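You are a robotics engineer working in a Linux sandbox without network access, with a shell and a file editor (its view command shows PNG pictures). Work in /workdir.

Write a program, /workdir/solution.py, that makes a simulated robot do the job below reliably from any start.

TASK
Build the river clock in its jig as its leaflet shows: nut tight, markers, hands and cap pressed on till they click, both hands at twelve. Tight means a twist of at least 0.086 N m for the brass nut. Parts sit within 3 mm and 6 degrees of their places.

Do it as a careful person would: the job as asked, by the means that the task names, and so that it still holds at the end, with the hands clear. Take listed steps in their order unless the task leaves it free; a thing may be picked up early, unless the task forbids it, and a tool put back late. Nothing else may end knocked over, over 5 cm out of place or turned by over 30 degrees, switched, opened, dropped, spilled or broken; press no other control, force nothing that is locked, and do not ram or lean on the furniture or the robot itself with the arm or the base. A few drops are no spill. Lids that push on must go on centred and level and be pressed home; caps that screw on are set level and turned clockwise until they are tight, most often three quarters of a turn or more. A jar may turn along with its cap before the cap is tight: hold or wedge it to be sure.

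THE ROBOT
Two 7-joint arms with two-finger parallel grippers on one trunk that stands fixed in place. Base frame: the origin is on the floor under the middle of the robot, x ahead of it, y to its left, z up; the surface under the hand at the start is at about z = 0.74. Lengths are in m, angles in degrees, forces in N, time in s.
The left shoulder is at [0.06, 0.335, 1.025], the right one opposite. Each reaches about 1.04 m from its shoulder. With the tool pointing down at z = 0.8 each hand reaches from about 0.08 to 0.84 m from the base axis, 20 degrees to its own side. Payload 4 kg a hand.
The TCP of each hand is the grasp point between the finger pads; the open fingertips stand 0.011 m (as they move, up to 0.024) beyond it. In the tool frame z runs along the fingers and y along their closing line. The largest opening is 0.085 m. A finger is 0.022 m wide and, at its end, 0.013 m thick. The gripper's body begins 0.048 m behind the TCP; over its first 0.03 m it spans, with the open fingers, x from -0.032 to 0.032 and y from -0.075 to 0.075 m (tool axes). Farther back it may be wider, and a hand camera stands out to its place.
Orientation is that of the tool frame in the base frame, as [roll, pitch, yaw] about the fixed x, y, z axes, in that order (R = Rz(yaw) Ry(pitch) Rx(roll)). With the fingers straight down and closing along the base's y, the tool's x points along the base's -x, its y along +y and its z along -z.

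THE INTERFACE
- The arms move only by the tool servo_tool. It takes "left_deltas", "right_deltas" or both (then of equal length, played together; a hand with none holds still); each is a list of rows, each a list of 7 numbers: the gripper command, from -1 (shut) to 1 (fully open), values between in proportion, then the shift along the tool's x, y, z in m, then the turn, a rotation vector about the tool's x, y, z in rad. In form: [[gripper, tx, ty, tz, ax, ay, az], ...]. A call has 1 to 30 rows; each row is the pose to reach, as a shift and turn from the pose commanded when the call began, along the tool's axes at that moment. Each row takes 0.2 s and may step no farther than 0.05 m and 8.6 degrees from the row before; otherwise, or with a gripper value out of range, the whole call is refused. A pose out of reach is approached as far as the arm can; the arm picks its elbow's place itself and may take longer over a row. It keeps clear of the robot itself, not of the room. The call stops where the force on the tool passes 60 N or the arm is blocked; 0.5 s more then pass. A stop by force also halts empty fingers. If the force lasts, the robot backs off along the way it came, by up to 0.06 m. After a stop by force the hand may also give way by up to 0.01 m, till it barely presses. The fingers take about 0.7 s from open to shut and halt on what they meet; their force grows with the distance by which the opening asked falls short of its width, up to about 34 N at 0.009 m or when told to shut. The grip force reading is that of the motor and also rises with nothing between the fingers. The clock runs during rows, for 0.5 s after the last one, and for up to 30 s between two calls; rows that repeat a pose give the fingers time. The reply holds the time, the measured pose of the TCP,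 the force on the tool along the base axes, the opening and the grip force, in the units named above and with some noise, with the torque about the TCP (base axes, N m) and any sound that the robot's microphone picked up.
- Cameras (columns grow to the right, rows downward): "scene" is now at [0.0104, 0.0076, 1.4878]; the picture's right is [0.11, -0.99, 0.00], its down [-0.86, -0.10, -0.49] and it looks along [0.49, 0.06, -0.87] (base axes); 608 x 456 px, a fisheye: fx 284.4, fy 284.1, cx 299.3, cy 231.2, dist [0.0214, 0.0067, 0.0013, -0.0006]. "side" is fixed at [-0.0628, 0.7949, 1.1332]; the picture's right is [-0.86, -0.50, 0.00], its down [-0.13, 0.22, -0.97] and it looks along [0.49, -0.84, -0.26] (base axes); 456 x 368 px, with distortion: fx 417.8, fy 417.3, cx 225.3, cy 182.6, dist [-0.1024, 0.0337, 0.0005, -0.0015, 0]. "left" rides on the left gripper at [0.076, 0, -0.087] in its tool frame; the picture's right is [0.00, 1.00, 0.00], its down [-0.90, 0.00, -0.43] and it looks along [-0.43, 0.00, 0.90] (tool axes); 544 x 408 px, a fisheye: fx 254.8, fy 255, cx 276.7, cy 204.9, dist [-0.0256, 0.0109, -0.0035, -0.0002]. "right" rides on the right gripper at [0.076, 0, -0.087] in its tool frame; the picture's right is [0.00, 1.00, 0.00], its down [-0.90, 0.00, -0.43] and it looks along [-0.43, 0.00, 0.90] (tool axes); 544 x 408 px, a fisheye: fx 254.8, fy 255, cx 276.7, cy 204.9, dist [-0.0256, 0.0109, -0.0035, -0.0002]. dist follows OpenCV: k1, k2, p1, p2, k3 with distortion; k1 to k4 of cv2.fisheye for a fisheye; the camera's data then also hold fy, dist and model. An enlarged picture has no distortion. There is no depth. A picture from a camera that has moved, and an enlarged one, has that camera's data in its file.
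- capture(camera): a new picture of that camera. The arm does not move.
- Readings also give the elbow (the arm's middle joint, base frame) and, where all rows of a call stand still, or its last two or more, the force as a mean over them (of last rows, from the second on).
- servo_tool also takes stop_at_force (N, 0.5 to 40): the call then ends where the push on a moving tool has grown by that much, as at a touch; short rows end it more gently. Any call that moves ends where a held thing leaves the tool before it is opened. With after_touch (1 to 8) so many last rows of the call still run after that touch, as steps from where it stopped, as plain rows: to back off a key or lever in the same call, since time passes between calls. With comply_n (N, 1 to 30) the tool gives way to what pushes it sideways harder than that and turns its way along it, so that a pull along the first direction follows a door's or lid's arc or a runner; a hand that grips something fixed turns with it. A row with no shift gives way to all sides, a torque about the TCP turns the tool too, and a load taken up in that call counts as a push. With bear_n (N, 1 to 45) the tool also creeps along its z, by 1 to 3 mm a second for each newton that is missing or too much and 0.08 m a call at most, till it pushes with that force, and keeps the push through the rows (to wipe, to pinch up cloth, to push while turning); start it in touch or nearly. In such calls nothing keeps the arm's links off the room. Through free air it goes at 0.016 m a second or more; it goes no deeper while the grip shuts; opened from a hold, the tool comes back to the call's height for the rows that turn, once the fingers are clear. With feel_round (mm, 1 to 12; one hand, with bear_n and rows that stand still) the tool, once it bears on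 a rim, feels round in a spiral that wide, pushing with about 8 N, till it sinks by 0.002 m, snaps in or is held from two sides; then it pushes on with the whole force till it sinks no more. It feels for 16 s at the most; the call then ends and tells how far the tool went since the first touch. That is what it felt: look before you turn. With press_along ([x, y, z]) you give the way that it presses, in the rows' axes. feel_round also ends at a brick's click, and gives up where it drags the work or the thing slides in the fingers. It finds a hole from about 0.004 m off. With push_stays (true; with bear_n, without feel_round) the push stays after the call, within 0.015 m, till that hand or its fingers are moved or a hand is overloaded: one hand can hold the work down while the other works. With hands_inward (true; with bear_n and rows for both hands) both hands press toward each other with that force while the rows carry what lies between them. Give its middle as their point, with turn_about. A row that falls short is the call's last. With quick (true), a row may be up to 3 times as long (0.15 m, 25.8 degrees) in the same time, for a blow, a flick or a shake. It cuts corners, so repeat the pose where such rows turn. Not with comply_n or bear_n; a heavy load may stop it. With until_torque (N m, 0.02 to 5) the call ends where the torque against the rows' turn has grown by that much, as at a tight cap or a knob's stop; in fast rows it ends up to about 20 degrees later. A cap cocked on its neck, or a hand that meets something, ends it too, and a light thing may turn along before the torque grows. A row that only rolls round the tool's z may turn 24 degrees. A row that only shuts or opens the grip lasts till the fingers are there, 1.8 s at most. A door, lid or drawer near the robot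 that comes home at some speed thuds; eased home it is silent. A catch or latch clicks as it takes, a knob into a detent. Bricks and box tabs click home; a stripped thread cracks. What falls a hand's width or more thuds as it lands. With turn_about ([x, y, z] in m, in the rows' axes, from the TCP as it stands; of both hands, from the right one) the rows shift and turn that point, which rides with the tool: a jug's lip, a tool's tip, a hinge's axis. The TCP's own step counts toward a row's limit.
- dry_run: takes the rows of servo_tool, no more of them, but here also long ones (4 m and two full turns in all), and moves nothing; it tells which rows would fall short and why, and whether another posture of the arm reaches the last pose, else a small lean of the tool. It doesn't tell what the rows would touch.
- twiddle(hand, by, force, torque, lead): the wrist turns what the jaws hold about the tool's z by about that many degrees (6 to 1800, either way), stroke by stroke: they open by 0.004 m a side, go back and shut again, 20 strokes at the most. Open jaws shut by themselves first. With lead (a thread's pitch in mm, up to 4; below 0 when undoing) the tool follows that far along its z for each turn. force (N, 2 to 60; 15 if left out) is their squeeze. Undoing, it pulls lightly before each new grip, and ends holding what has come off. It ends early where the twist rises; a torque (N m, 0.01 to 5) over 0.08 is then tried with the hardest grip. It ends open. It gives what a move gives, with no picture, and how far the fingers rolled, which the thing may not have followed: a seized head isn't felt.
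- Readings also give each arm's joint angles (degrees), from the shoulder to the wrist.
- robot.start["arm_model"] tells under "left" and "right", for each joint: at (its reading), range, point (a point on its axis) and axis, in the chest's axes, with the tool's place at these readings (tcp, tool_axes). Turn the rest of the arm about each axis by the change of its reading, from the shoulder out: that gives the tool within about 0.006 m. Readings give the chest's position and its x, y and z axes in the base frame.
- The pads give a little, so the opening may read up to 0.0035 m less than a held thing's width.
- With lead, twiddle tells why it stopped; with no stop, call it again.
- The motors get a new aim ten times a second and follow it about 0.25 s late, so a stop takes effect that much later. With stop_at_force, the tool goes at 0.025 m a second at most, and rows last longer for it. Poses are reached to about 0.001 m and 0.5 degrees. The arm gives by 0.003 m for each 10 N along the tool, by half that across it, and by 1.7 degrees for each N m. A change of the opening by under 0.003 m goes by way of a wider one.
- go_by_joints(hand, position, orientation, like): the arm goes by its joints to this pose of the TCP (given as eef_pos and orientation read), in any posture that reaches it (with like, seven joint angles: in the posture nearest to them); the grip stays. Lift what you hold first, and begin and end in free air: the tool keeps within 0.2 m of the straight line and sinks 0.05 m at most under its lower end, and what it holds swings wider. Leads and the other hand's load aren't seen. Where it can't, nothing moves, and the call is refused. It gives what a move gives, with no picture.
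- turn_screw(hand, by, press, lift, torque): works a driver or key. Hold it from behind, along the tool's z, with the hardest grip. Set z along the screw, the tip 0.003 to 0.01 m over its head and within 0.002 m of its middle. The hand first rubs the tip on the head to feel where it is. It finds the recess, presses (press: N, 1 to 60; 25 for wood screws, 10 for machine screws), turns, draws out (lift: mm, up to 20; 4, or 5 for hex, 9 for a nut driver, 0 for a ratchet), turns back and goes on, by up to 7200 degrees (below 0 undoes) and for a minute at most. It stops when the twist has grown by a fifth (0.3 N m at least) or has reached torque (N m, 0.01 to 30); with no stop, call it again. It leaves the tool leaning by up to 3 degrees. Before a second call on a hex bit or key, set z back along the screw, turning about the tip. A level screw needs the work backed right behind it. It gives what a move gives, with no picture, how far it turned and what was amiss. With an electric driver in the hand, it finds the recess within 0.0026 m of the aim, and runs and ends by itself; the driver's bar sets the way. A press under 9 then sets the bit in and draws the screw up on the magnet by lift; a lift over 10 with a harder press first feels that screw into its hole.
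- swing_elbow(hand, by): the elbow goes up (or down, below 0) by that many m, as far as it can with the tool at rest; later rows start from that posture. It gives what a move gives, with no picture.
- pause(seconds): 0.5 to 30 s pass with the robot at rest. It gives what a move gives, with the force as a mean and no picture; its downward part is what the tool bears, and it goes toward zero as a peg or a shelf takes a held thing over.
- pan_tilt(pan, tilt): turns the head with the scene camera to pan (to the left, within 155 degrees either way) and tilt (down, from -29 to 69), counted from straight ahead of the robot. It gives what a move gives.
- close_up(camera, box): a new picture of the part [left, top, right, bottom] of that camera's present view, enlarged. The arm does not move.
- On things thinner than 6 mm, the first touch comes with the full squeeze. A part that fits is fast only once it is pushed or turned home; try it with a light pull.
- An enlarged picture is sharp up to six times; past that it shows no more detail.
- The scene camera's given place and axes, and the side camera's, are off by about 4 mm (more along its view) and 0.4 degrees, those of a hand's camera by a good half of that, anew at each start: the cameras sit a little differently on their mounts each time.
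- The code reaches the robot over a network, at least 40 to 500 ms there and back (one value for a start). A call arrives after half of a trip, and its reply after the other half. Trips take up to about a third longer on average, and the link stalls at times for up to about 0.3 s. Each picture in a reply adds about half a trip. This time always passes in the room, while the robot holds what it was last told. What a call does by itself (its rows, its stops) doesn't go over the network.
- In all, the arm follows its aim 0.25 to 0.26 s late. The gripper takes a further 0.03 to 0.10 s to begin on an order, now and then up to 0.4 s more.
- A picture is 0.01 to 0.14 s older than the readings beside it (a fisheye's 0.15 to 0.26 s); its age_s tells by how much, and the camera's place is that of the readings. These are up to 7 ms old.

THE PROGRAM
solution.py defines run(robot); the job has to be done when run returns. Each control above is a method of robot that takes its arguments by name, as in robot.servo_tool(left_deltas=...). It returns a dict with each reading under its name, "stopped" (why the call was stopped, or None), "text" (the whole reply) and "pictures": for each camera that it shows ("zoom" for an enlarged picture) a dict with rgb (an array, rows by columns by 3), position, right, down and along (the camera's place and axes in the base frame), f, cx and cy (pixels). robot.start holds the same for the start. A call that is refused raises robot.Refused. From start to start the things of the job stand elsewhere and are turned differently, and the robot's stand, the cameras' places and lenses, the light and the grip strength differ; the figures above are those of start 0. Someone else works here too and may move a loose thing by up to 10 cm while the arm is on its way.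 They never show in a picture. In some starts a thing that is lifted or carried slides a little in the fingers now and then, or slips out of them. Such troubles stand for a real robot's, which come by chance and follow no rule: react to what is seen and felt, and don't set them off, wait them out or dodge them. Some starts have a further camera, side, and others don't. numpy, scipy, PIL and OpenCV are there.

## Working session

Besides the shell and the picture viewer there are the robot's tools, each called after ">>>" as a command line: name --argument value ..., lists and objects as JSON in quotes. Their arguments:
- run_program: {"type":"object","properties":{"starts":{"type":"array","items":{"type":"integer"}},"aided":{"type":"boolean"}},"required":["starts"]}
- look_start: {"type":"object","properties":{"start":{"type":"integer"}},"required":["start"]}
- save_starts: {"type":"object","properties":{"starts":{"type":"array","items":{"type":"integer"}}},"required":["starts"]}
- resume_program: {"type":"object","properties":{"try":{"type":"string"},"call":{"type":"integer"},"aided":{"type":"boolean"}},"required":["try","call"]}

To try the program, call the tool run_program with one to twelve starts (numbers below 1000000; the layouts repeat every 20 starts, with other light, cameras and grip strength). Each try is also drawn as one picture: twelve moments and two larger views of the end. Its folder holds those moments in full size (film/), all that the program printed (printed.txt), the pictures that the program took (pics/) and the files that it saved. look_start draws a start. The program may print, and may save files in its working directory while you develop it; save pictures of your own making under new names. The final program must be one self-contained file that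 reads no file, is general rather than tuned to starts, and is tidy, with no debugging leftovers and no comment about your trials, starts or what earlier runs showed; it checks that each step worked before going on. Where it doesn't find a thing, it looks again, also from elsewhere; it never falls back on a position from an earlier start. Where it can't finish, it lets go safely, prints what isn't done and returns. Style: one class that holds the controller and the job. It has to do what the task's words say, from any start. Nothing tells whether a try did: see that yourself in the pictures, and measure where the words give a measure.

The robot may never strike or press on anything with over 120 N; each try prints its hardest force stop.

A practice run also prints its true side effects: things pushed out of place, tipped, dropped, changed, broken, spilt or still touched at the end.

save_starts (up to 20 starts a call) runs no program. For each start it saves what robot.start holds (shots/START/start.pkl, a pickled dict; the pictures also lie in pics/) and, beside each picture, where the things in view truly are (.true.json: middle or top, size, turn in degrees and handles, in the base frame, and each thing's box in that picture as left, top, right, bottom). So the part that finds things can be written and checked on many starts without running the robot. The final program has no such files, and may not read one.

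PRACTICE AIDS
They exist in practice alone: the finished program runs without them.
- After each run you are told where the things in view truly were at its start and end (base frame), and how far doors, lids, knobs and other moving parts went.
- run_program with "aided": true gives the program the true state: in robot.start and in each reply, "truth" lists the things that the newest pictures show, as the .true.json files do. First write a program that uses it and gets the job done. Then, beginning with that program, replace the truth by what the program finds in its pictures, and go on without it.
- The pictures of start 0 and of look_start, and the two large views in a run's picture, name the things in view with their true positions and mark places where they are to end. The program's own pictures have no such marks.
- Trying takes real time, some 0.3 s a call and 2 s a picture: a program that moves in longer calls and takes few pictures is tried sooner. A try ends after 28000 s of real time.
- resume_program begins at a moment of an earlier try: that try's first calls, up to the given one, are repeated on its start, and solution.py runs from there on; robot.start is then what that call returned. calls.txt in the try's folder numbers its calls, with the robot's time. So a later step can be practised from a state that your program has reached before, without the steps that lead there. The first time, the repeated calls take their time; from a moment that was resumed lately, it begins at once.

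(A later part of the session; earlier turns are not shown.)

```bash
cd /workdir; sed -n 1,700p dev/clock.py
```

```text
"""Build the river clock in its jig, step by step as its leaflet shows.

The left hand sets the movement and the dial, the right hand all the small parts. Things are
first spotted in a top view of the bench, then measured by fitting their outlines to close-ups
of a hand camera, and at last set home by touch. A part that slips out of the fingers is found
by what has changed in the pictures, stood up again and then set like any other.

Lengths are in m and angles in degrees. The pose of a thing is [x, y, z, yaw]; the yaw of the
jig and of the dial points to twelve o'clock. The yaw of a tool is that of its x axis.
"""

import itertools
from contextlib import suppress
from functools import partial
from types import SimpleNamespace

import cv2
import numpy as np
from scipy import ndimage, signal
from scipy.optimize import linear_sum_assignment
from scipy.spatial.transform import Rotation

MM = 0.001
UP = np.array([0.0, 0.0, 1.0])
TRIES = 12

# The robot.
FULL_OPENING = 0.085
CAMERA_PLACE = np.array([0.076, 0.0, -0.087])
CAMERA_TURN = Rotation.from_euler("zy", [90, -25.5], degrees=True)
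INWARD = {"left": -90, "right": 90}
PARKING = {"left": (0.4, 0.52, 1.04), "right": (0.45, -0.27, 1.04)}
ELBOW_UP = [10, 15, 0, 95, 0, 70, 90]
SHOULDER, UPPER_ARM, FOREARM, WRIST = np.array([0.06, -0.335, 1.025]), 0.421, 0.314, 0.31
ELBOW_BOUND = -0.33
LEAN_YAW, LEAST_LEAN, MOST_LEAN, EDGE_ROLL = 124, -20, 66, 38

# Heights of the bench and of what stands on it.
BENCH = 0.74
BOARD = BENCH + 8 * MM
HOLDER = BENCH + 14 * MM
TRAY = BENCH + 16 * MM
POCKET = BENCH + 49 * MM
RISER = BENCH + 50 * MM
POSTS = BENCH + 68 * MM
FACE = BENCH + 86 * MM
THREAD_TOP = BENCH + 95 * MM
SHAFT_TIP = BENCH + 113 * MM
CRUISE = BENCH + 175 * MM

# Sizes of the large parts.
CASE_WIDTH, CASE_HEIGHT, BUSH_WIDTH = 56 * MM, 16 * MM, 8 * MM
DIAL_RADIUS, DIAL_THICKNESS, HOUR_RADIUS = 90 * MM, 18 * MM, 63 * MM
BLADE_THICKNESS, JIG_BERTH = 3 * MM, 0.135
CLASP_GAP, CLASP_LEAN, CLASP_FORCE = 35 * MM, 22, 12
PIN_ROOM = 1.5 * MM
# How far toward twelve the banks of the dial's river lie, every 12 mm from three to nine o'clock.
BANKS = MM * np.array([
    [18, 21.5, 26, 30.5, 33.8, 34.5, 32, 26.8, 19.8, 12.5, 7, 4, 4, 7.3, 11.3],
    [-14.5, -12.8, -11.3, -9.8, -9, -9.8, -12.3, -16.5, -21, -25.5, -28, -28.8, -27.8, -26, -23.8]])
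NUT_TORQUE, NUT_LEAD = 0.13, 1.0
PRESS_FORCE, PINCH_LEAN, LOOSENING_TWIST = 17, 10, 22

# The least score of an outline that counts as found; the cosine of a tilt that counts as upright.
FOUND = 0.25
STANDS = 0.94


def small_part(looks, tilts, blade=(), **millimetres):
    """Describe a small part. Its origin lies under its head or hub, on its axis.

    looks: its length, width (mm), brightness and redness in a top view of its tray
    tilts: those at which it may come to rest after a fall
    blade: half width, shoulder and tip of a clock hand (mm)
    radius, wall, bore: the shape of its head or hub; top: its height with chamfer or dome
    socket: radius of the hole in its underside
    stem, shank: length and radius of a marker's stem
    seat: height of its origin over the bench once it is home
    bite: height of the gripping fingertips over its origin
    entry: how near to its seat it must be to have found its hole or shaft
    """
    sizes = {"bore": 0, "socket": millimetres.get("bore", 0), "stem": 0, "shank": 0,
             "top": millimetres["wall"], **millimetres}
    part = SimpleNamespace(looks=np.array(looks), tilts=tilts, blade=np.array(blade) * MM,
                           **{name: size * MM for name, size in sizes.items()})
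    part.seat += BENCH
    part.thin = part.wall < 4 * MM
    part.middle = np.array([part.blade[2] - part.radius if blade else 0, 0,
                            part.top - part.stem]) / 2
    return part


RING, PEG, BLADE, DOME = range(0, 91, 18), range(0, 181, 18), range(-30, 31, 15), (0, 90, 162)
RUBBER = small_part((27, 26, -0.5, 0.13), RING, radius=14, wall=3, bore=4.25,
                    seat=65, bite=-6, entry=12)
STEEL = small_part((23.5, 23, 0.6, 0.2), RING, radius=11.5, wall=2, bore=4.25,
                   seat=86, bite=-5, entry=7)
NUT = small_part((21, 19, 0.3, 1.3), RING, radius=9.4, wall=6, bore=4.25,
                 seat=88, bite=-2.5, entry=9)
BRASS = small_part((17.5, 16.5, 0.45, 1.15), PEG, radius=8, wall=5.5, top=7, stem=10, shank=4.6,
                   seat=86, bite=0.8, entry=6.8)
MAPLE = small_part((14.5, 13, 0.75, 0.53), PEG, radius=6, wall=5.5, top=7, stem=10, shank=3.3,
                   seat=86, bite=0.8, entry=6.8)
HOUR = small_part((45, 16, 0.9, 0.2), BLADE, (5.3, 29, 37.8), radius=6.7, wall=6.5, bore=2.8,
                  seat=95.3, bite=1, entry=4)
MINUTE = small_part((58, 16, 0.9, 0.2), BLADE, (3.9, 43, 51.5), radius=6.7, wall=6.5, bore=2.0,
                    seat=102.2, bite=1, entry=4)
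CAP = small_part((14.5, 13, 0.45, 1.1), DOME, radius=6.3, wall=6.3, top=8, socket=1.3,
                 seat=108.3, bite=0.8, entry=3)


def without(parts, part):
    """A list of parts with one less of a kind."""
    index = [kind is part for kind in parts].index(True)
    return parts[:index] + parts[index + 1:]


# --- Geometry ------------------------------------------------------------------------------------

def tool(yaw, lean=0, roll=0):
    """The orientation of a tool whose fingers point down, and by a lean toward its camera."""
    return Rotation.from_euler("xyz", [180 + roll, -lean, yaw], degrees=True)


def yaw_of(turn):
    return turn.as_euler("xyz", degrees=True)[2]


def lean_of(turn):
    return -turn.as_euler("xyz", degrees=True)[1]


def yawed(angle):
    return Rotation.from_euler("z", angle, degrees=True)


def tumbled(yaw, tilt, roll):
    """The orientation of a part whose top is tilted toward its yaw."""
    return Rotation.from_euler("ZYX", [yaw, tilt, roll], degrees=True)


def toward(angle):
    return yawed(angle).apply([1.0, 0.0, 0.0])


def bearing(vector):
    return float(np.degrees(np.arctan2(vector[1], vector[0])))


def wrap(angle, period=360):
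    return (angle + period / 2) % period - period / 2


def unit(vector):
    return vector / np.linalg.norm(vector)


def at(point, z):
    """The point at another height."""
    return np.array([point[0], point[1], z])


def apart(a, b):
    """The level distance between two points."""
    return float(np.hypot(a[0] - b[0], a[1] - b[1]))


def outside(point, low, high):
    """The level distance of a point from the rectangle between two corners."""
    return apart(point, np.clip(point[:2], low, high))


def through(eye, point, z):
    """Where the line of sight from an eye through a point reaches a height."""
    return eye + (point - eye) * (z - eye[2]) / (point[..., 2:] - eye[2])


def fingertip(opening):
    """How far the fingertips stand beyond the TCP at an opening."""
    return np.sqrt(0.057 ** 2 - (opening / 2 - 0.0055) ** 2) - 0.0324


def line(hand, corners, step):
    """Evenly spaced tool poses along some others; the wrist turns the way that it has room for."""
    middle, poses = np.array([180, 0, INWARD[hand] / 2]), []
    for (start, first), (end, last) in zip(corners, corners[1:]):
        a, b = (middle + wrap(turn.as_euler("xyz", degrees=True) - middle) for turn in (first, last))
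        count = int(max(np.linalg.norm(end - start) / step, np.linalg.norm(b - a) / 7)) + 1
        poses += [(start + (end - start) * share,
                   Rotation.from_euler("xyz", a + (b - a) * share, degrees=True))
                  for share in np.arange(1, count + 1) / count]
    return poses


def strain(place, turn):
    """How hard a pose is for the right arm: too far, too near, or with an awkward wrist."""
    fingers = turn.apply(UP)
    span = place - WRIST * fingers - SHOULDER
    length, way = np.linalg.norm(span), unit(span)
    along = min((length ** 2 + UPPER_ARM ** 2 - FOREARM ** 2) / (2 * length), UPPER_ARM)
    elbow = along * way + np.sqrt(UPPER_ARM ** 2 - along ** 2) * unit(UP - way[2] * way)
    bend = np.degrees(np.arccos(unit(span - elbow) @ fingers))
    lean = np.degrees(np.arccos(min(1, -fingers[2])))
    return (max(0, length - 0.71, 0.28 - length) / MM + max(0, bend - 108, min(lean, 42 - bend))
            + max(0, ELBOW_BOUND - 0.01 - SHOULDER[1] - elbow[1]) / MM)


def block(centre, top, radius=0, half=(0, 0), yaw=0, bottom=0):
    """An obstacle: an upright box, widened all round by a radius."""
    return SimpleNamespace(centre=np.array(centre[:2]), top=top, bottom=bottom, radius=radius,
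                           half=np.array(half), axes=yawed(yaw).as_matrix()[:2, :2])


# The bench ends on the right.
KEEP_OUT = block((0.5, -0.7), BENCH + 0.8, half=(0.6, 0.23))


def part_block(part, pose):
    return block(pose[:3] + part.middle[0] * toward(pose[3]), pose[2] + part.top, part.radius,
                 (part.middle[0], 0), pose[3])


def beside(obstacle, points):
    """The level distance of points from an obstacle, below 0 inside it."""
    out = np.abs((points[..., :2] - obstacle.centre) @ obstacle.axes) - obstacle.half
    return np.linalg.norm(out.clip(0), axis=-1) + out.max(-1).clip(None, 0) - obstacle.radius


def overlap(obstacles, points, margin=0):
    """How deep points lie in the obstacles, with a margin at their sides."""
    z = points[..., 2]
    return np.max([np.min([margin - beside(one, points), one.top - z, z - one.bottom], 0)
                   for one in obstacles], 0).clip(0)


def gripper_hull(gap):
    """Points of the gripper and its camera in tool axes, from the middle between the fingertips."""
    inner = gap / 2 / MM
    sections = [(0, 11, inner, inner + 10), (7, 11, inner, inner + 13), (16, 11, inner, inner + 13),
                (30, 12, inner, inner + 20), (50, 20, 0, inner + 38), (72, 34, 0, 70),
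                (100, 40, 0, 70), (140, 48, 0, 60), (200, 50, 0, 50), (270, 55, 0, 55)]
    points = [(x, side * y, -back) for back, deep, near, far in sections for side in (-1, 1)
              for x in np.linspace(-deep, deep, 6 if near else 3) for y in np.linspace(near, far, 4)]
    points += itertools.product((70, 100), (-30, 0, 30), (-90, -130, -180))
    return np.array(points) * MM


# --- Outlines: rows of a point and the direction of the edge there, in a thing's own frame -------

def arc(radius, z, centre=(0, 0), first=0, last=360, count=40):
    angle = np.radians(first + (last - first) * (np.arange(count) + 0.5) / count)
    cos, sin, zero = np.cos(angle), np.sin(angle), np.zeros(count)
    points = np.stack([centre[0] + radius * cos, centre[1] + radius * sin, z + zero], 1)
    return np.stack([points, np.stack([-sin, cos, zero], 1)], 1)


def chain(corners, count=8):
    corners = np.array(corners, float)
    share = (np.arange(count)[:, None] + 0.5) / count
    return np.concatenate([
        np.stack([a + (b - a) * share, np.tile(unit(b - a), (count, 1))], 1)
        for a, b in zip(corners, corners[1:])])


def frame(near, far, side, z):
    return chain([(near, -side, z), (far, -side, z), (far, side, z), (near, side, z),
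                  (near, -side, z)], 12)


def jig_outline():
    posts = [arc(7 * MM, 67 * MM, (49.5 * MM * x, 49.5 * MM * y), count=10)
             for x in (-1, 1) for y in (-1, 1)]
    rims = [frame(-half, half, half, 54 * MM) for half in (28.7 * MM, 37.8 * MM)]
    return np.concatenate([frame(-99.5 * MM, 80.5 * MM, 85 * MM, 16 * MM), *rims, *posts])


def case_outline(eye):
    """The movement's black case against its ground, as seen from eye."""
    half, chamfer, sides = CASE_WIDTH / 2, 1.5 * MM, []
    for angle in (0, 90, 180, 270):
        z = chamfer if eye @ toward(angle) > half else CASE_HEIGHT - chamfer
        sides.append(chain(yawed(angle).apply([(half, -0.9 * half, z), (half, 0.9 * half, z)]), 16))
    return np.concatenate(sides)


def toppled_outline(tilt, eye):
    """The case and the bush of a movement that has fallen toward its yaw, as seen from eye."""
    turn, half, high = tumbled(0, tilt, 0), CASE_WIDTH / 2 - 0.5 * MM, CASE_HEIGHT / 2 - 0.5 * MM
    corners = turn.apply(list(itertools.product((-half, half), (-half, half), (-high, high))))
    hull = cv2.convexHull(through(eye, corners, 0)[:, :2].astype("f4"), returnPoints=False)[:, 0]
    bush = [chain(turn.apply([(0, y, high + 0.01), (0, y, THREAD_TOP - POCKET - high)]), 12)
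            for y in (-BUSH_WIDTH / 2, BUSH_WIDTH / 2)]
    return np.concatenate([chain(corners[[*hull, hull[0]]]), *bush])


def hole_radius(hour):
    return 3.65 * MM if hour % 3 else 5 * MM


def marker(hour):
    return MAPLE if hour % 3 else BRASS


def dial_outline(marked=False):
    """The round part of the dial's rim, its river, and its holes or the markers in them."""
    edges = [arc(DIAL_RADIUS, 0, first=-150, last=150, count=90)]
    edges += [chain([(x, 12 * MM * y, 0) for y, x in enumerate(bank, -7)], 2) for bank in BANKS]
    for hour in range(12):
        radius, z = (marker(hour).radius, 3 * MM) if marked else (hole_radius(hour), 0)
        edges.append(arc(radius, z, HOUR_RADIUS * toward(-30 * hour), count=8))
    return np.concatenate(edges)


def blade_outline(part, z):
    half, shoulder, tip = part.blade
    corners = [(part.radius, half), (shoulder, half), (tip, 0), (shoulder, -half),
               (part.radius, -half)]
    return chain([(*corner, z) for corner in corners])


def part_outline(part, eye):
    """An upright small part as seen from eye."""
    if part.blade.size:
        edges = [arc(part.radius, part.wall, count=24), blade_outline(part, BLADE_THICKNESS)]
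    else:
        near = bearing(eye)
        edges = [arc(part.radius, part.wall, first=near + 90, last=near + 270, count=24),
                 arc(part.radius, 0, first=near - 90, last=near + 90, count=16)]
    if part.bore:
        edges.append(arc(part.bore, part.wall, count=16))
    return np.concatenate(edges)


def solids(part):
    """Points that span each convex piece of a small part, about its middle."""
    profiles = [[(part.radius, 0), (part.radius, part.wall),
                 (part.radius + part.wall - part.top, part.top)]]
    if part.stem:
        profiles.append([(part.shank, 0), (part.shank, MM - part.stem),
                         (part.shank - MM, -part.stem)])
    pieces = [np.concatenate([arc(*ring, count=24) for ring in rings]) for rings in profiles]
    if part.blade.size:
        pieces.append(np.concatenate([blade_outline(part, z) for z in (0, BLADE_THICKNESS)]))
    return [piece[:, 0] - part.middle for piece in pieces]


def finger_outline(opening):
    """The pads' ends in the tool frame."""
    inner, z, half = opening / 2 - 0.4 * MM, fingertip(opening) - 2.5 * MM, 11 * MM
    outer = inner + 7.5 * MM
    return np.concatenate([
        chain([(half, side * outer, z - 5 * MM), (half, side * outer, z), (half, side * inner, z),
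               (-half, side * inner, z), (-half, side * inner, z - 18 * MM)])
        for side in (-1, 1)])


# --- Pictures ------------------------------------------------------------------------------------

def project(view, points):
< truncated lines 360-401 >
        grid = np.array(list(itertools.product(*(range(-n, n + 1) for n in counts))))
        poses = best + grid * step * scale
        batches = np.array_split(poses, len(poses) * len(outline) // 100000 + 1)
        scores = np.concatenate([edge_scores(view, tensor, outline, batch) for batch in batches])
        best = poses[scores.argmax()]
        if step * pixels < 0.5 or step < 0.1 * MM:
            return best, float(scores.max())
        spans, step = (spans > 0) * scale * step, step / 2


def fit_solid(view, outline_from, guess, spans, step):
    """Like fit, for an outline that depends on where in the thing's frame it is seen from."""
    def outline(pose):
        return outline_from(yawed(-pose[3]).apply(view.origin - pose[:3]))

    rough, _ = fit(view, outline(np.array(guess)), guess, spans, step)
    finer = np.where(np.array(spans) > 0, [step, step, step, 3], 0)
    return fit(view, outline(rough), rough, finer, step / 2)


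def colour_bins(rgb):
    """The brightness and hues of pixels, as indices into a palette."""
    red, green, blue = np.moveaxis(np.log(rgb + 12.0), -1, 0)
    bins = [(green - 2.4) * 8, (red - green + 1) * 24, (blue - green + 2.4) * 14]
    return tuple(one.astype(int).clip(0, 47) for one in bins)


def palette(rgb):
    """How common each colour is among some pixels."""
    counts = np.zeros((48, 48, 48))
    np.add.at(counts, colour_bins(rgb), 1)
    return ndimage.gaussian_filter(counts / counts.sum(), (2, 0.8, 1))


def facing(view, point, down, half, step):
    """What a view shows within half of a point, square to the line of sight, a step a pixel."""
    sight, count = unit(point - view.origin), int(half / step)
    axes = np.array([np.cross(down, sight), down, sight]).T
    rows, columns = np.mgrid[-count:count + 1, -count:count + 1] * step
    points = point + np.dstack([columns, rows]) @ axes[:, :2].T
    pixels = view.f * step / np.linalg.norm(point - view.origin)
    soft = cv2.GaussianBlur(view.rgb, (0, 0), max(0.3, 0.4 * pixels))
    rgb = cv2.remap(soft, project(view, points), None, cv2.INTER_LINEAR,
                    borderMode=cv2.BORDER_REPLICATE)
    return SimpleNamespace(rgb=rgb, points=points, axes=axes)


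def silhouette(pieces, axes, half, step):
    """The share of each pixel that convex pieces cover when they are seen along some axes."""
    count = int(half / step)
    mask = np.zeros((2 * count + 1, 2 * count + 1), "u1")
    for piece in pieces:
        corners = cv2.convexHull((16 * (count + piece @ axes[:, :2] / step)).astype("i4"))
        cv2.fillConvexPoly(mask, corners, 255, cv2.LINE_AA, 4)
    return mask.astype("f4") / 255


def part_mask(part, pieces, axes, half, step):
    """The silhouette of a small part's pieces without the mouth of its bore."""
    mask = silhouette(pieces, axes, half, step)
    radius, z = (part.bore, part.wall) if axes[2, 2] < 0 else (part.socket, 0)
    if radius and abs(axes[2, 2]) > 0.3:
        mask *= 1 - silhouette([arc(radius, z)[:, 0] - part.middle], axes, half, step)
    return mask


def part_palette(view, part, pose):
    """The colours of an upright part's head or hub in a view."""
    middle = pose[:3] + yawed(pose[3]).apply(part.middle)
    sizes = (0.035, 0.3 * MM)
    patch = facing(view, middle, unit(np.cross(middle - view.origin, [1, 0, 0])), *sizes)
    mask = part_mask(part, solids(part)[:1], yawed(-pose[3]).as_matrix() @ patch.axes, *sizes)
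    return palette(patch.rgb[cv2.erode(mask, np.ones((5, 5))) > 0.9])


def edge_ways(picture):
    """The direction of a picture's edges, as a unit vector at twice its angle, and their strength."""
    soft = cv2.GaussianBlur(picture, (0, 0), 1)
    du, dv = (np.atleast_3d(cv2.Sobel(soft, -1, *order, scale=1 / 8)) for order in ((1, 0), (0, 1)))
    doubled = np.dstack([(du * du - dv * dv).mean(2), (2 * du * dv).mean(2)])
    square = np.linalg.norm(doubled, axis=2, keepdims=True)
    return doubled / (square + 1e-12), np.sqrt(square)


def socket_depth(view, face):
    """How much darker than all round it the darkest spot near the middle of a face is."""
    patch = facing(view, face, unit(np.cross(face - view.origin, [1, 0, 0])), 6 * MM, 0.2 * MM)
    grey = cv2.GaussianBlur(np.log(patch.rgb + 12.0).mean(2), (0, 0), 1.5).ravel()
    points = patch.points.reshape(-1, 3)
    darkest = np.where(np.linalg.norm(points - face, axis=1) < 2.5 * MM, grey, np.inf).argmin()
    ring = np.abs(np.linalg.norm(points - points[darkest], axis=1) - 2.5 * MM) < 0.5 * MM
    return np.percentile(grey[ring], 10) - grey[darkest]


def covered(view, points, known):
    """Which points are in line of sight with known parts, given as pairs with their poses."""
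    hidden = np.zeros(points.shape[:-1], bool)
    for part, pose in known:
        behind = through(view.origin, points, pose[2] + part.top / 2)
        hidden |= beside(part_block(part, pose), behind) < 3 * MM
    return hidden


def fit_tumbled(views, part, colours, guess, known, tilts):
    """How a small part of some colours lies near a guess of its middle, from two views.

    Its silhouette is matched with the edges and the colours of both views at once. They are turned
    so that the part has to be in the same row in both.
    """
    def features(view, common):
        patch = facing(view, guess, down, size + span, step)
        own, other = (shares[colour_bins(patch.rgb)] for shares in (colours + 1e-6, common))
        ways, strength = edge_ways(np.log(patch.rgb.astype("f4") + 12))
        likeness = (own - other) / (own + other) * colours.any()
        patch.layers = np.dstack([ways * strength / (strength + 0.01), likeness]).astype("f4")
        patch.layers[covered(view, patch.points, known)] = 0
        return patch

    def match(yaw, tilt, roll):
        turn, maps, edges, hues = tumbled(yaw, tilt, roll), [], [], []
        for patch in patches:
            axes = turn.as_matrix().T @ patch.axes
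            mask = part_mask(part, pieces, axes, size, step)
            stem_in_front = pieces[1:] if part.stem and axes[2, 2] > 0.7 else []
            ways, strength = edge_ways(mask + silhouette(stem_in_front, axes, size, step))
            length, area = strength * step / MM, 0.2 * mask * (step / MM) ** 2
            template = np.dstack([ways * length, area]).astype("f4")
            agreement = signal.fftconvolve(patch.layers, template[::-1, ::-1], "valid", (0, 1))
            maps.append(agreement.sum(2) - 0.15 * length.sum())
            edges.append(agreement[..., :2].sum(2) / length.sum())
            hues.append(agreement[..., 2] / area.sum())
        slack = int(MM / step)
        rows = sum(ndimage.maximum_filter1d(one.max(1), 2 * slack + 1) for one in maps)
        near = np.abs(np.arange(len(rows)) - rows.argmax())[:, None] <= slack
        spots, slopes, score = [], [], 0
        for view, patch, one, edge, hue in zip(views, patches, maps, edges, hues):
            peak = np.unravel_index(np.where(near, one, -np.inf).argmax(), one.shape)
            score += (edge[peak] + 0.2 * min(0, hue[peak])) / 2
            spot = patch.points[tuple(np.add(peak, len(mask) // 2))]
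            spots.append(through(view.origin, spot, guess[2]))
            slopes.append((view.origin - spot) / (view.origin - spot)[2])
        gap, closing = spots[0] - spots[1], slopes[0] - slopes[1]
        middle = np.mean(spots, 0) - (gap @ closing) / (closing @ closing) * np.mean(slopes, 0)
        return SimpleNamespace(evidence=rows.max(), score=score, yaw=yaw, tilt=tilt, roll=roll,
                               middle=middle, origin=middle - turn.apply(part.middle),
                               up=turn.apply(UP))

    pieces, commons = solids(part), [palette(view.rgb[::3, ::3]) for view in views]
    size = np.linalg.norm(np.concatenate(pieces), axis=1).max() + 3 * MM
    yaws = range(0, 360, 10 if part.blade.size else 15)
    turns = [(yaw, tilt, 0) for tilt in tilts for yaw in yaws
             if tilt % 180 or part.blade.size or not yaw]
    turns += [(yaw, tilt, 90) for tilt in (0, 20) for yaw in yaws if part.blade.size]
    for step, span in ((0.8 * MM, 0.022), (0.4 * MM, 4 * MM), (0.3 * MM, 3 * MM)):
        down = unit(np.cross(*(guess - view.origin for view in views)))
        patches = [features(view, common) for view, common in zip(views, commons)]
        found = max((match(*turn) for turn in turns), key=lambda one: one.evidence + one.up[2])
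        guess = found.middle
        if span < 0.01:
            turns = list(itertools.product(found.yaw + np.arange(-8, 9, 4),
                                           found.tilt + np.arange(-12, 13, 6),
                                           {found.roll, -found.roll}))
    if part is CAP and abs(found.up[2]) > 0.8:
        hollow = np.mean([socket_depth(view, guess + 3 * MM * UP) for view in views]) > 0.3
        return match(found.yaw, 170 * hollow, 0)
    return found


def top_view(views, z):
    """The views joined to a picture of the bench at one height, 1 mm a pixel, and its points."""
    x, y = np.meshgrid(np.arange(0.27, 0.78, MM), np.arange(-0.46, 0.54, MM), indexing="ij")
    points = np.stack([x, y, np.full_like(x, z)], -1)
    picture, nearest = np.zeros(points.shape, "f4"), np.ones(x.shape)
    for view in views:
        pixels = project(view, points)
        middle = (np.array(view.rgb.shape[1::-1]) - 1) / 2
        off_middle = np.abs(pixels / middle - 1).max(-1)
        better = off_middle < nearest
        picture[better] = cv2.remap(view.rgb, pixels, None, cv2.INTER_LINEAR)[better]
        nearest[better] = off_middle[better]
    return picture + 1, points


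def blobs(mask, picture, points, least, most):
    """The patches of a mask with an area (square mm) between two bounds, the largest first."""
    labels, _ = ndimage.label(ndimage.binary_opening(mask, np.ones((4, 4))))
    found = []
    for number, box in enumerate(ndimage.find_objects(labels), 1):
        inside = labels[box] == number
        if least <= inside.sum() <= most:
            spots = points[box][inside]
            middle, sides, angle = cv2.minAreaRect((spots[:, :2] / MM).astype("f4"))
            found.append(SimpleNamespace(
                area=len(spots), centre=at(np.array(middle) * MM, spots[0, 2]),
                length=max(sides) + 1, width=min(sides) + 1,
                yaw=wrap(angle + 90 * (sides[1] > sides[0]), 180),
                colour=picture[box][inside].mean(0)))
    return sorted(found, key=lambda blob: -blob.area)


def best_view(views, point):
    """The view that has a point nearest to its middle."""
    return min(views, key=lambda view: np.abs(
        project(view, point) / view.rgb.shape[1::-1] - 0.5).max())


def spot_jig(views):
    """The jig's rough pose, from its two red pins; None if it isn't seen."""
    picture, points = top_view(views, RISER)
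    red, green, blue = np.moveaxis(picture, -1, 0)
    pins = blobs((red > 2.2 * green) & (red > 2.2 * blue), picture, points, 30, 900)
    for a, b in itertools.combinations(pins[:6], 2):
        if 0.04 < apart(a.centre, b.centre) < 0.065:
            yaw = wrap(bearing(a.centre - b.centre) + 90, 180)
            guess = at((a.centre + b.centre) / 2 + 84 * MM * toward(yaw), BENCH)
            pose, score = fit(best_view(views, guess), jig_outline(), [*guess, yaw],
                              [0.015, 0.015, 0, 15], 3 * MM)
            if score > 0.6 * FOUND:
                return pose
    return None


def spot_leaflet(views):
    """The leaflet that stands behind the jig, as a list with one obstacle if it is that near."""
    picture, points = top_view(views, BENCH)
    least = picture.min(-1)
    paper = (least > 1.6 * np.median(least)) & (points[..., 0] > 0.63)
    paper = ndimage.binary_opening(paper, np.ones((3, 35)))
    foot = points[paper.argmax(0), np.arange(paper.shape[1]), :2][paper.any(0)]
    if len(foot) < 60:
        return []
    way = cv2.fitLine(foot.astype("f4"), cv2.DIST_L1, 0, 1e-5, 1e-4).ravel()
    ends = (foot[[0, -1]] - way[2:]) @ way[:2]
    yaw = wrap(bearing(way) + 90, 180)
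    middle = at(way[2:] + ends.mean() * way[:2], BENCH) + 0.1 * toward(yaw)
    return [block(middle, BENCH + 0.25, half=(0.1, np.ptp(ends) / 2 + 0.01), yaw=yaw)]


def black_patches(views, tint=0):
    """Patches as large and as black as the movement's case; in a shadow it takes on a tint."""
    picture, points = top_view(views, BENCH + CASE_HEIGHT / 2)
    soft = cv2.blur(picture, (3, 3))
    most = soft.max(-1)
    usual = np.median(most[most > 2])
    dark = (most < 0.6 * usual) & (most < 1.5 * soft.min(-1) + tint * usual) & (most > 2)
    return [blob for blob in blobs(dark & ~tray_green(soft), picture, points, 1200, 7000)
            if not outside(blob.centre, (0.3, -0.2), (0.75, 0.52))]


def spot_movement(views, perches):
    """The movement's rough pose, from its black case; None if it isn't seen.

    perches: middle and radius of the places above the bench on which it may stand
    """
    best, least = None, 1.2 * FOUND
    for blob in black_patches(views):
        view, guess = best_view(views, blob.centre), at(blob.centre, BENCH)
        for perch, radius in perches:
            place = through(view.origin, blob.centre, perch[2] + CASE_HEIGHT / 2)
            if apart(place, perch) < radius:
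                guess = at(place, perch[2])
        pose, score = fit_solid(view, case_outline, [*guess, blob.yaw], [0.015, 0.015, 0, 45],
                                3 * MM)
        if score > least:
            best, least = pose, score
    return best


def fit_toppled(view, guess):
    """The pose of the case's middle, its score and the tilt of a movement that has fallen over.

    It stands on a side of its case, or rests on an edge and the tip of its shaft.
    """
    fits = [(*fit_solid(view, partial(toppled_outline, tilt), [*guess, yaw], [0.02, 0.02, 0, 15],
                        3 * MM), tilt) for tilt in (90, 118) for yaw in range(0, 360, 30)]
    return max(fits, key=lambda one: one[1])


def fit_dial(view, guess, span):
    """The pose of the dial's face near a point, whichever way it is turned, and its score."""
    return max((fit(view, dial_outline(), [*guess, yaw], [span, span, 0, 45], 4 * MM)
                for yaw in range(0, 360, 90)), key=lambda pair: pair[1])


def spot_dial(views, jig):
    """The rough pose of the dial's face, from its blue river; None if it isn't seen."""
    for ground in (RISER, BENCH, POSTS):
        picture, points = top_view(views, ground + DIAL_THICKNESS)
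        river = picture[..., 2] > 1.25 * picture[..., 0] + 10
        for blob in blobs(river, picture, points, 1500, 15000):
            if (apart(blob.centre, jig) < 0.06) == (ground == POSTS):
                pose, score = fit_dial(best_view(views, blob.centre), blob.centre, 0.04)
                if score > 0.8 * FOUND:
                    return pose
    return None


def tray_green(picture):
    """Which pixels have the green of the trays, in warm light or in cold."""
```

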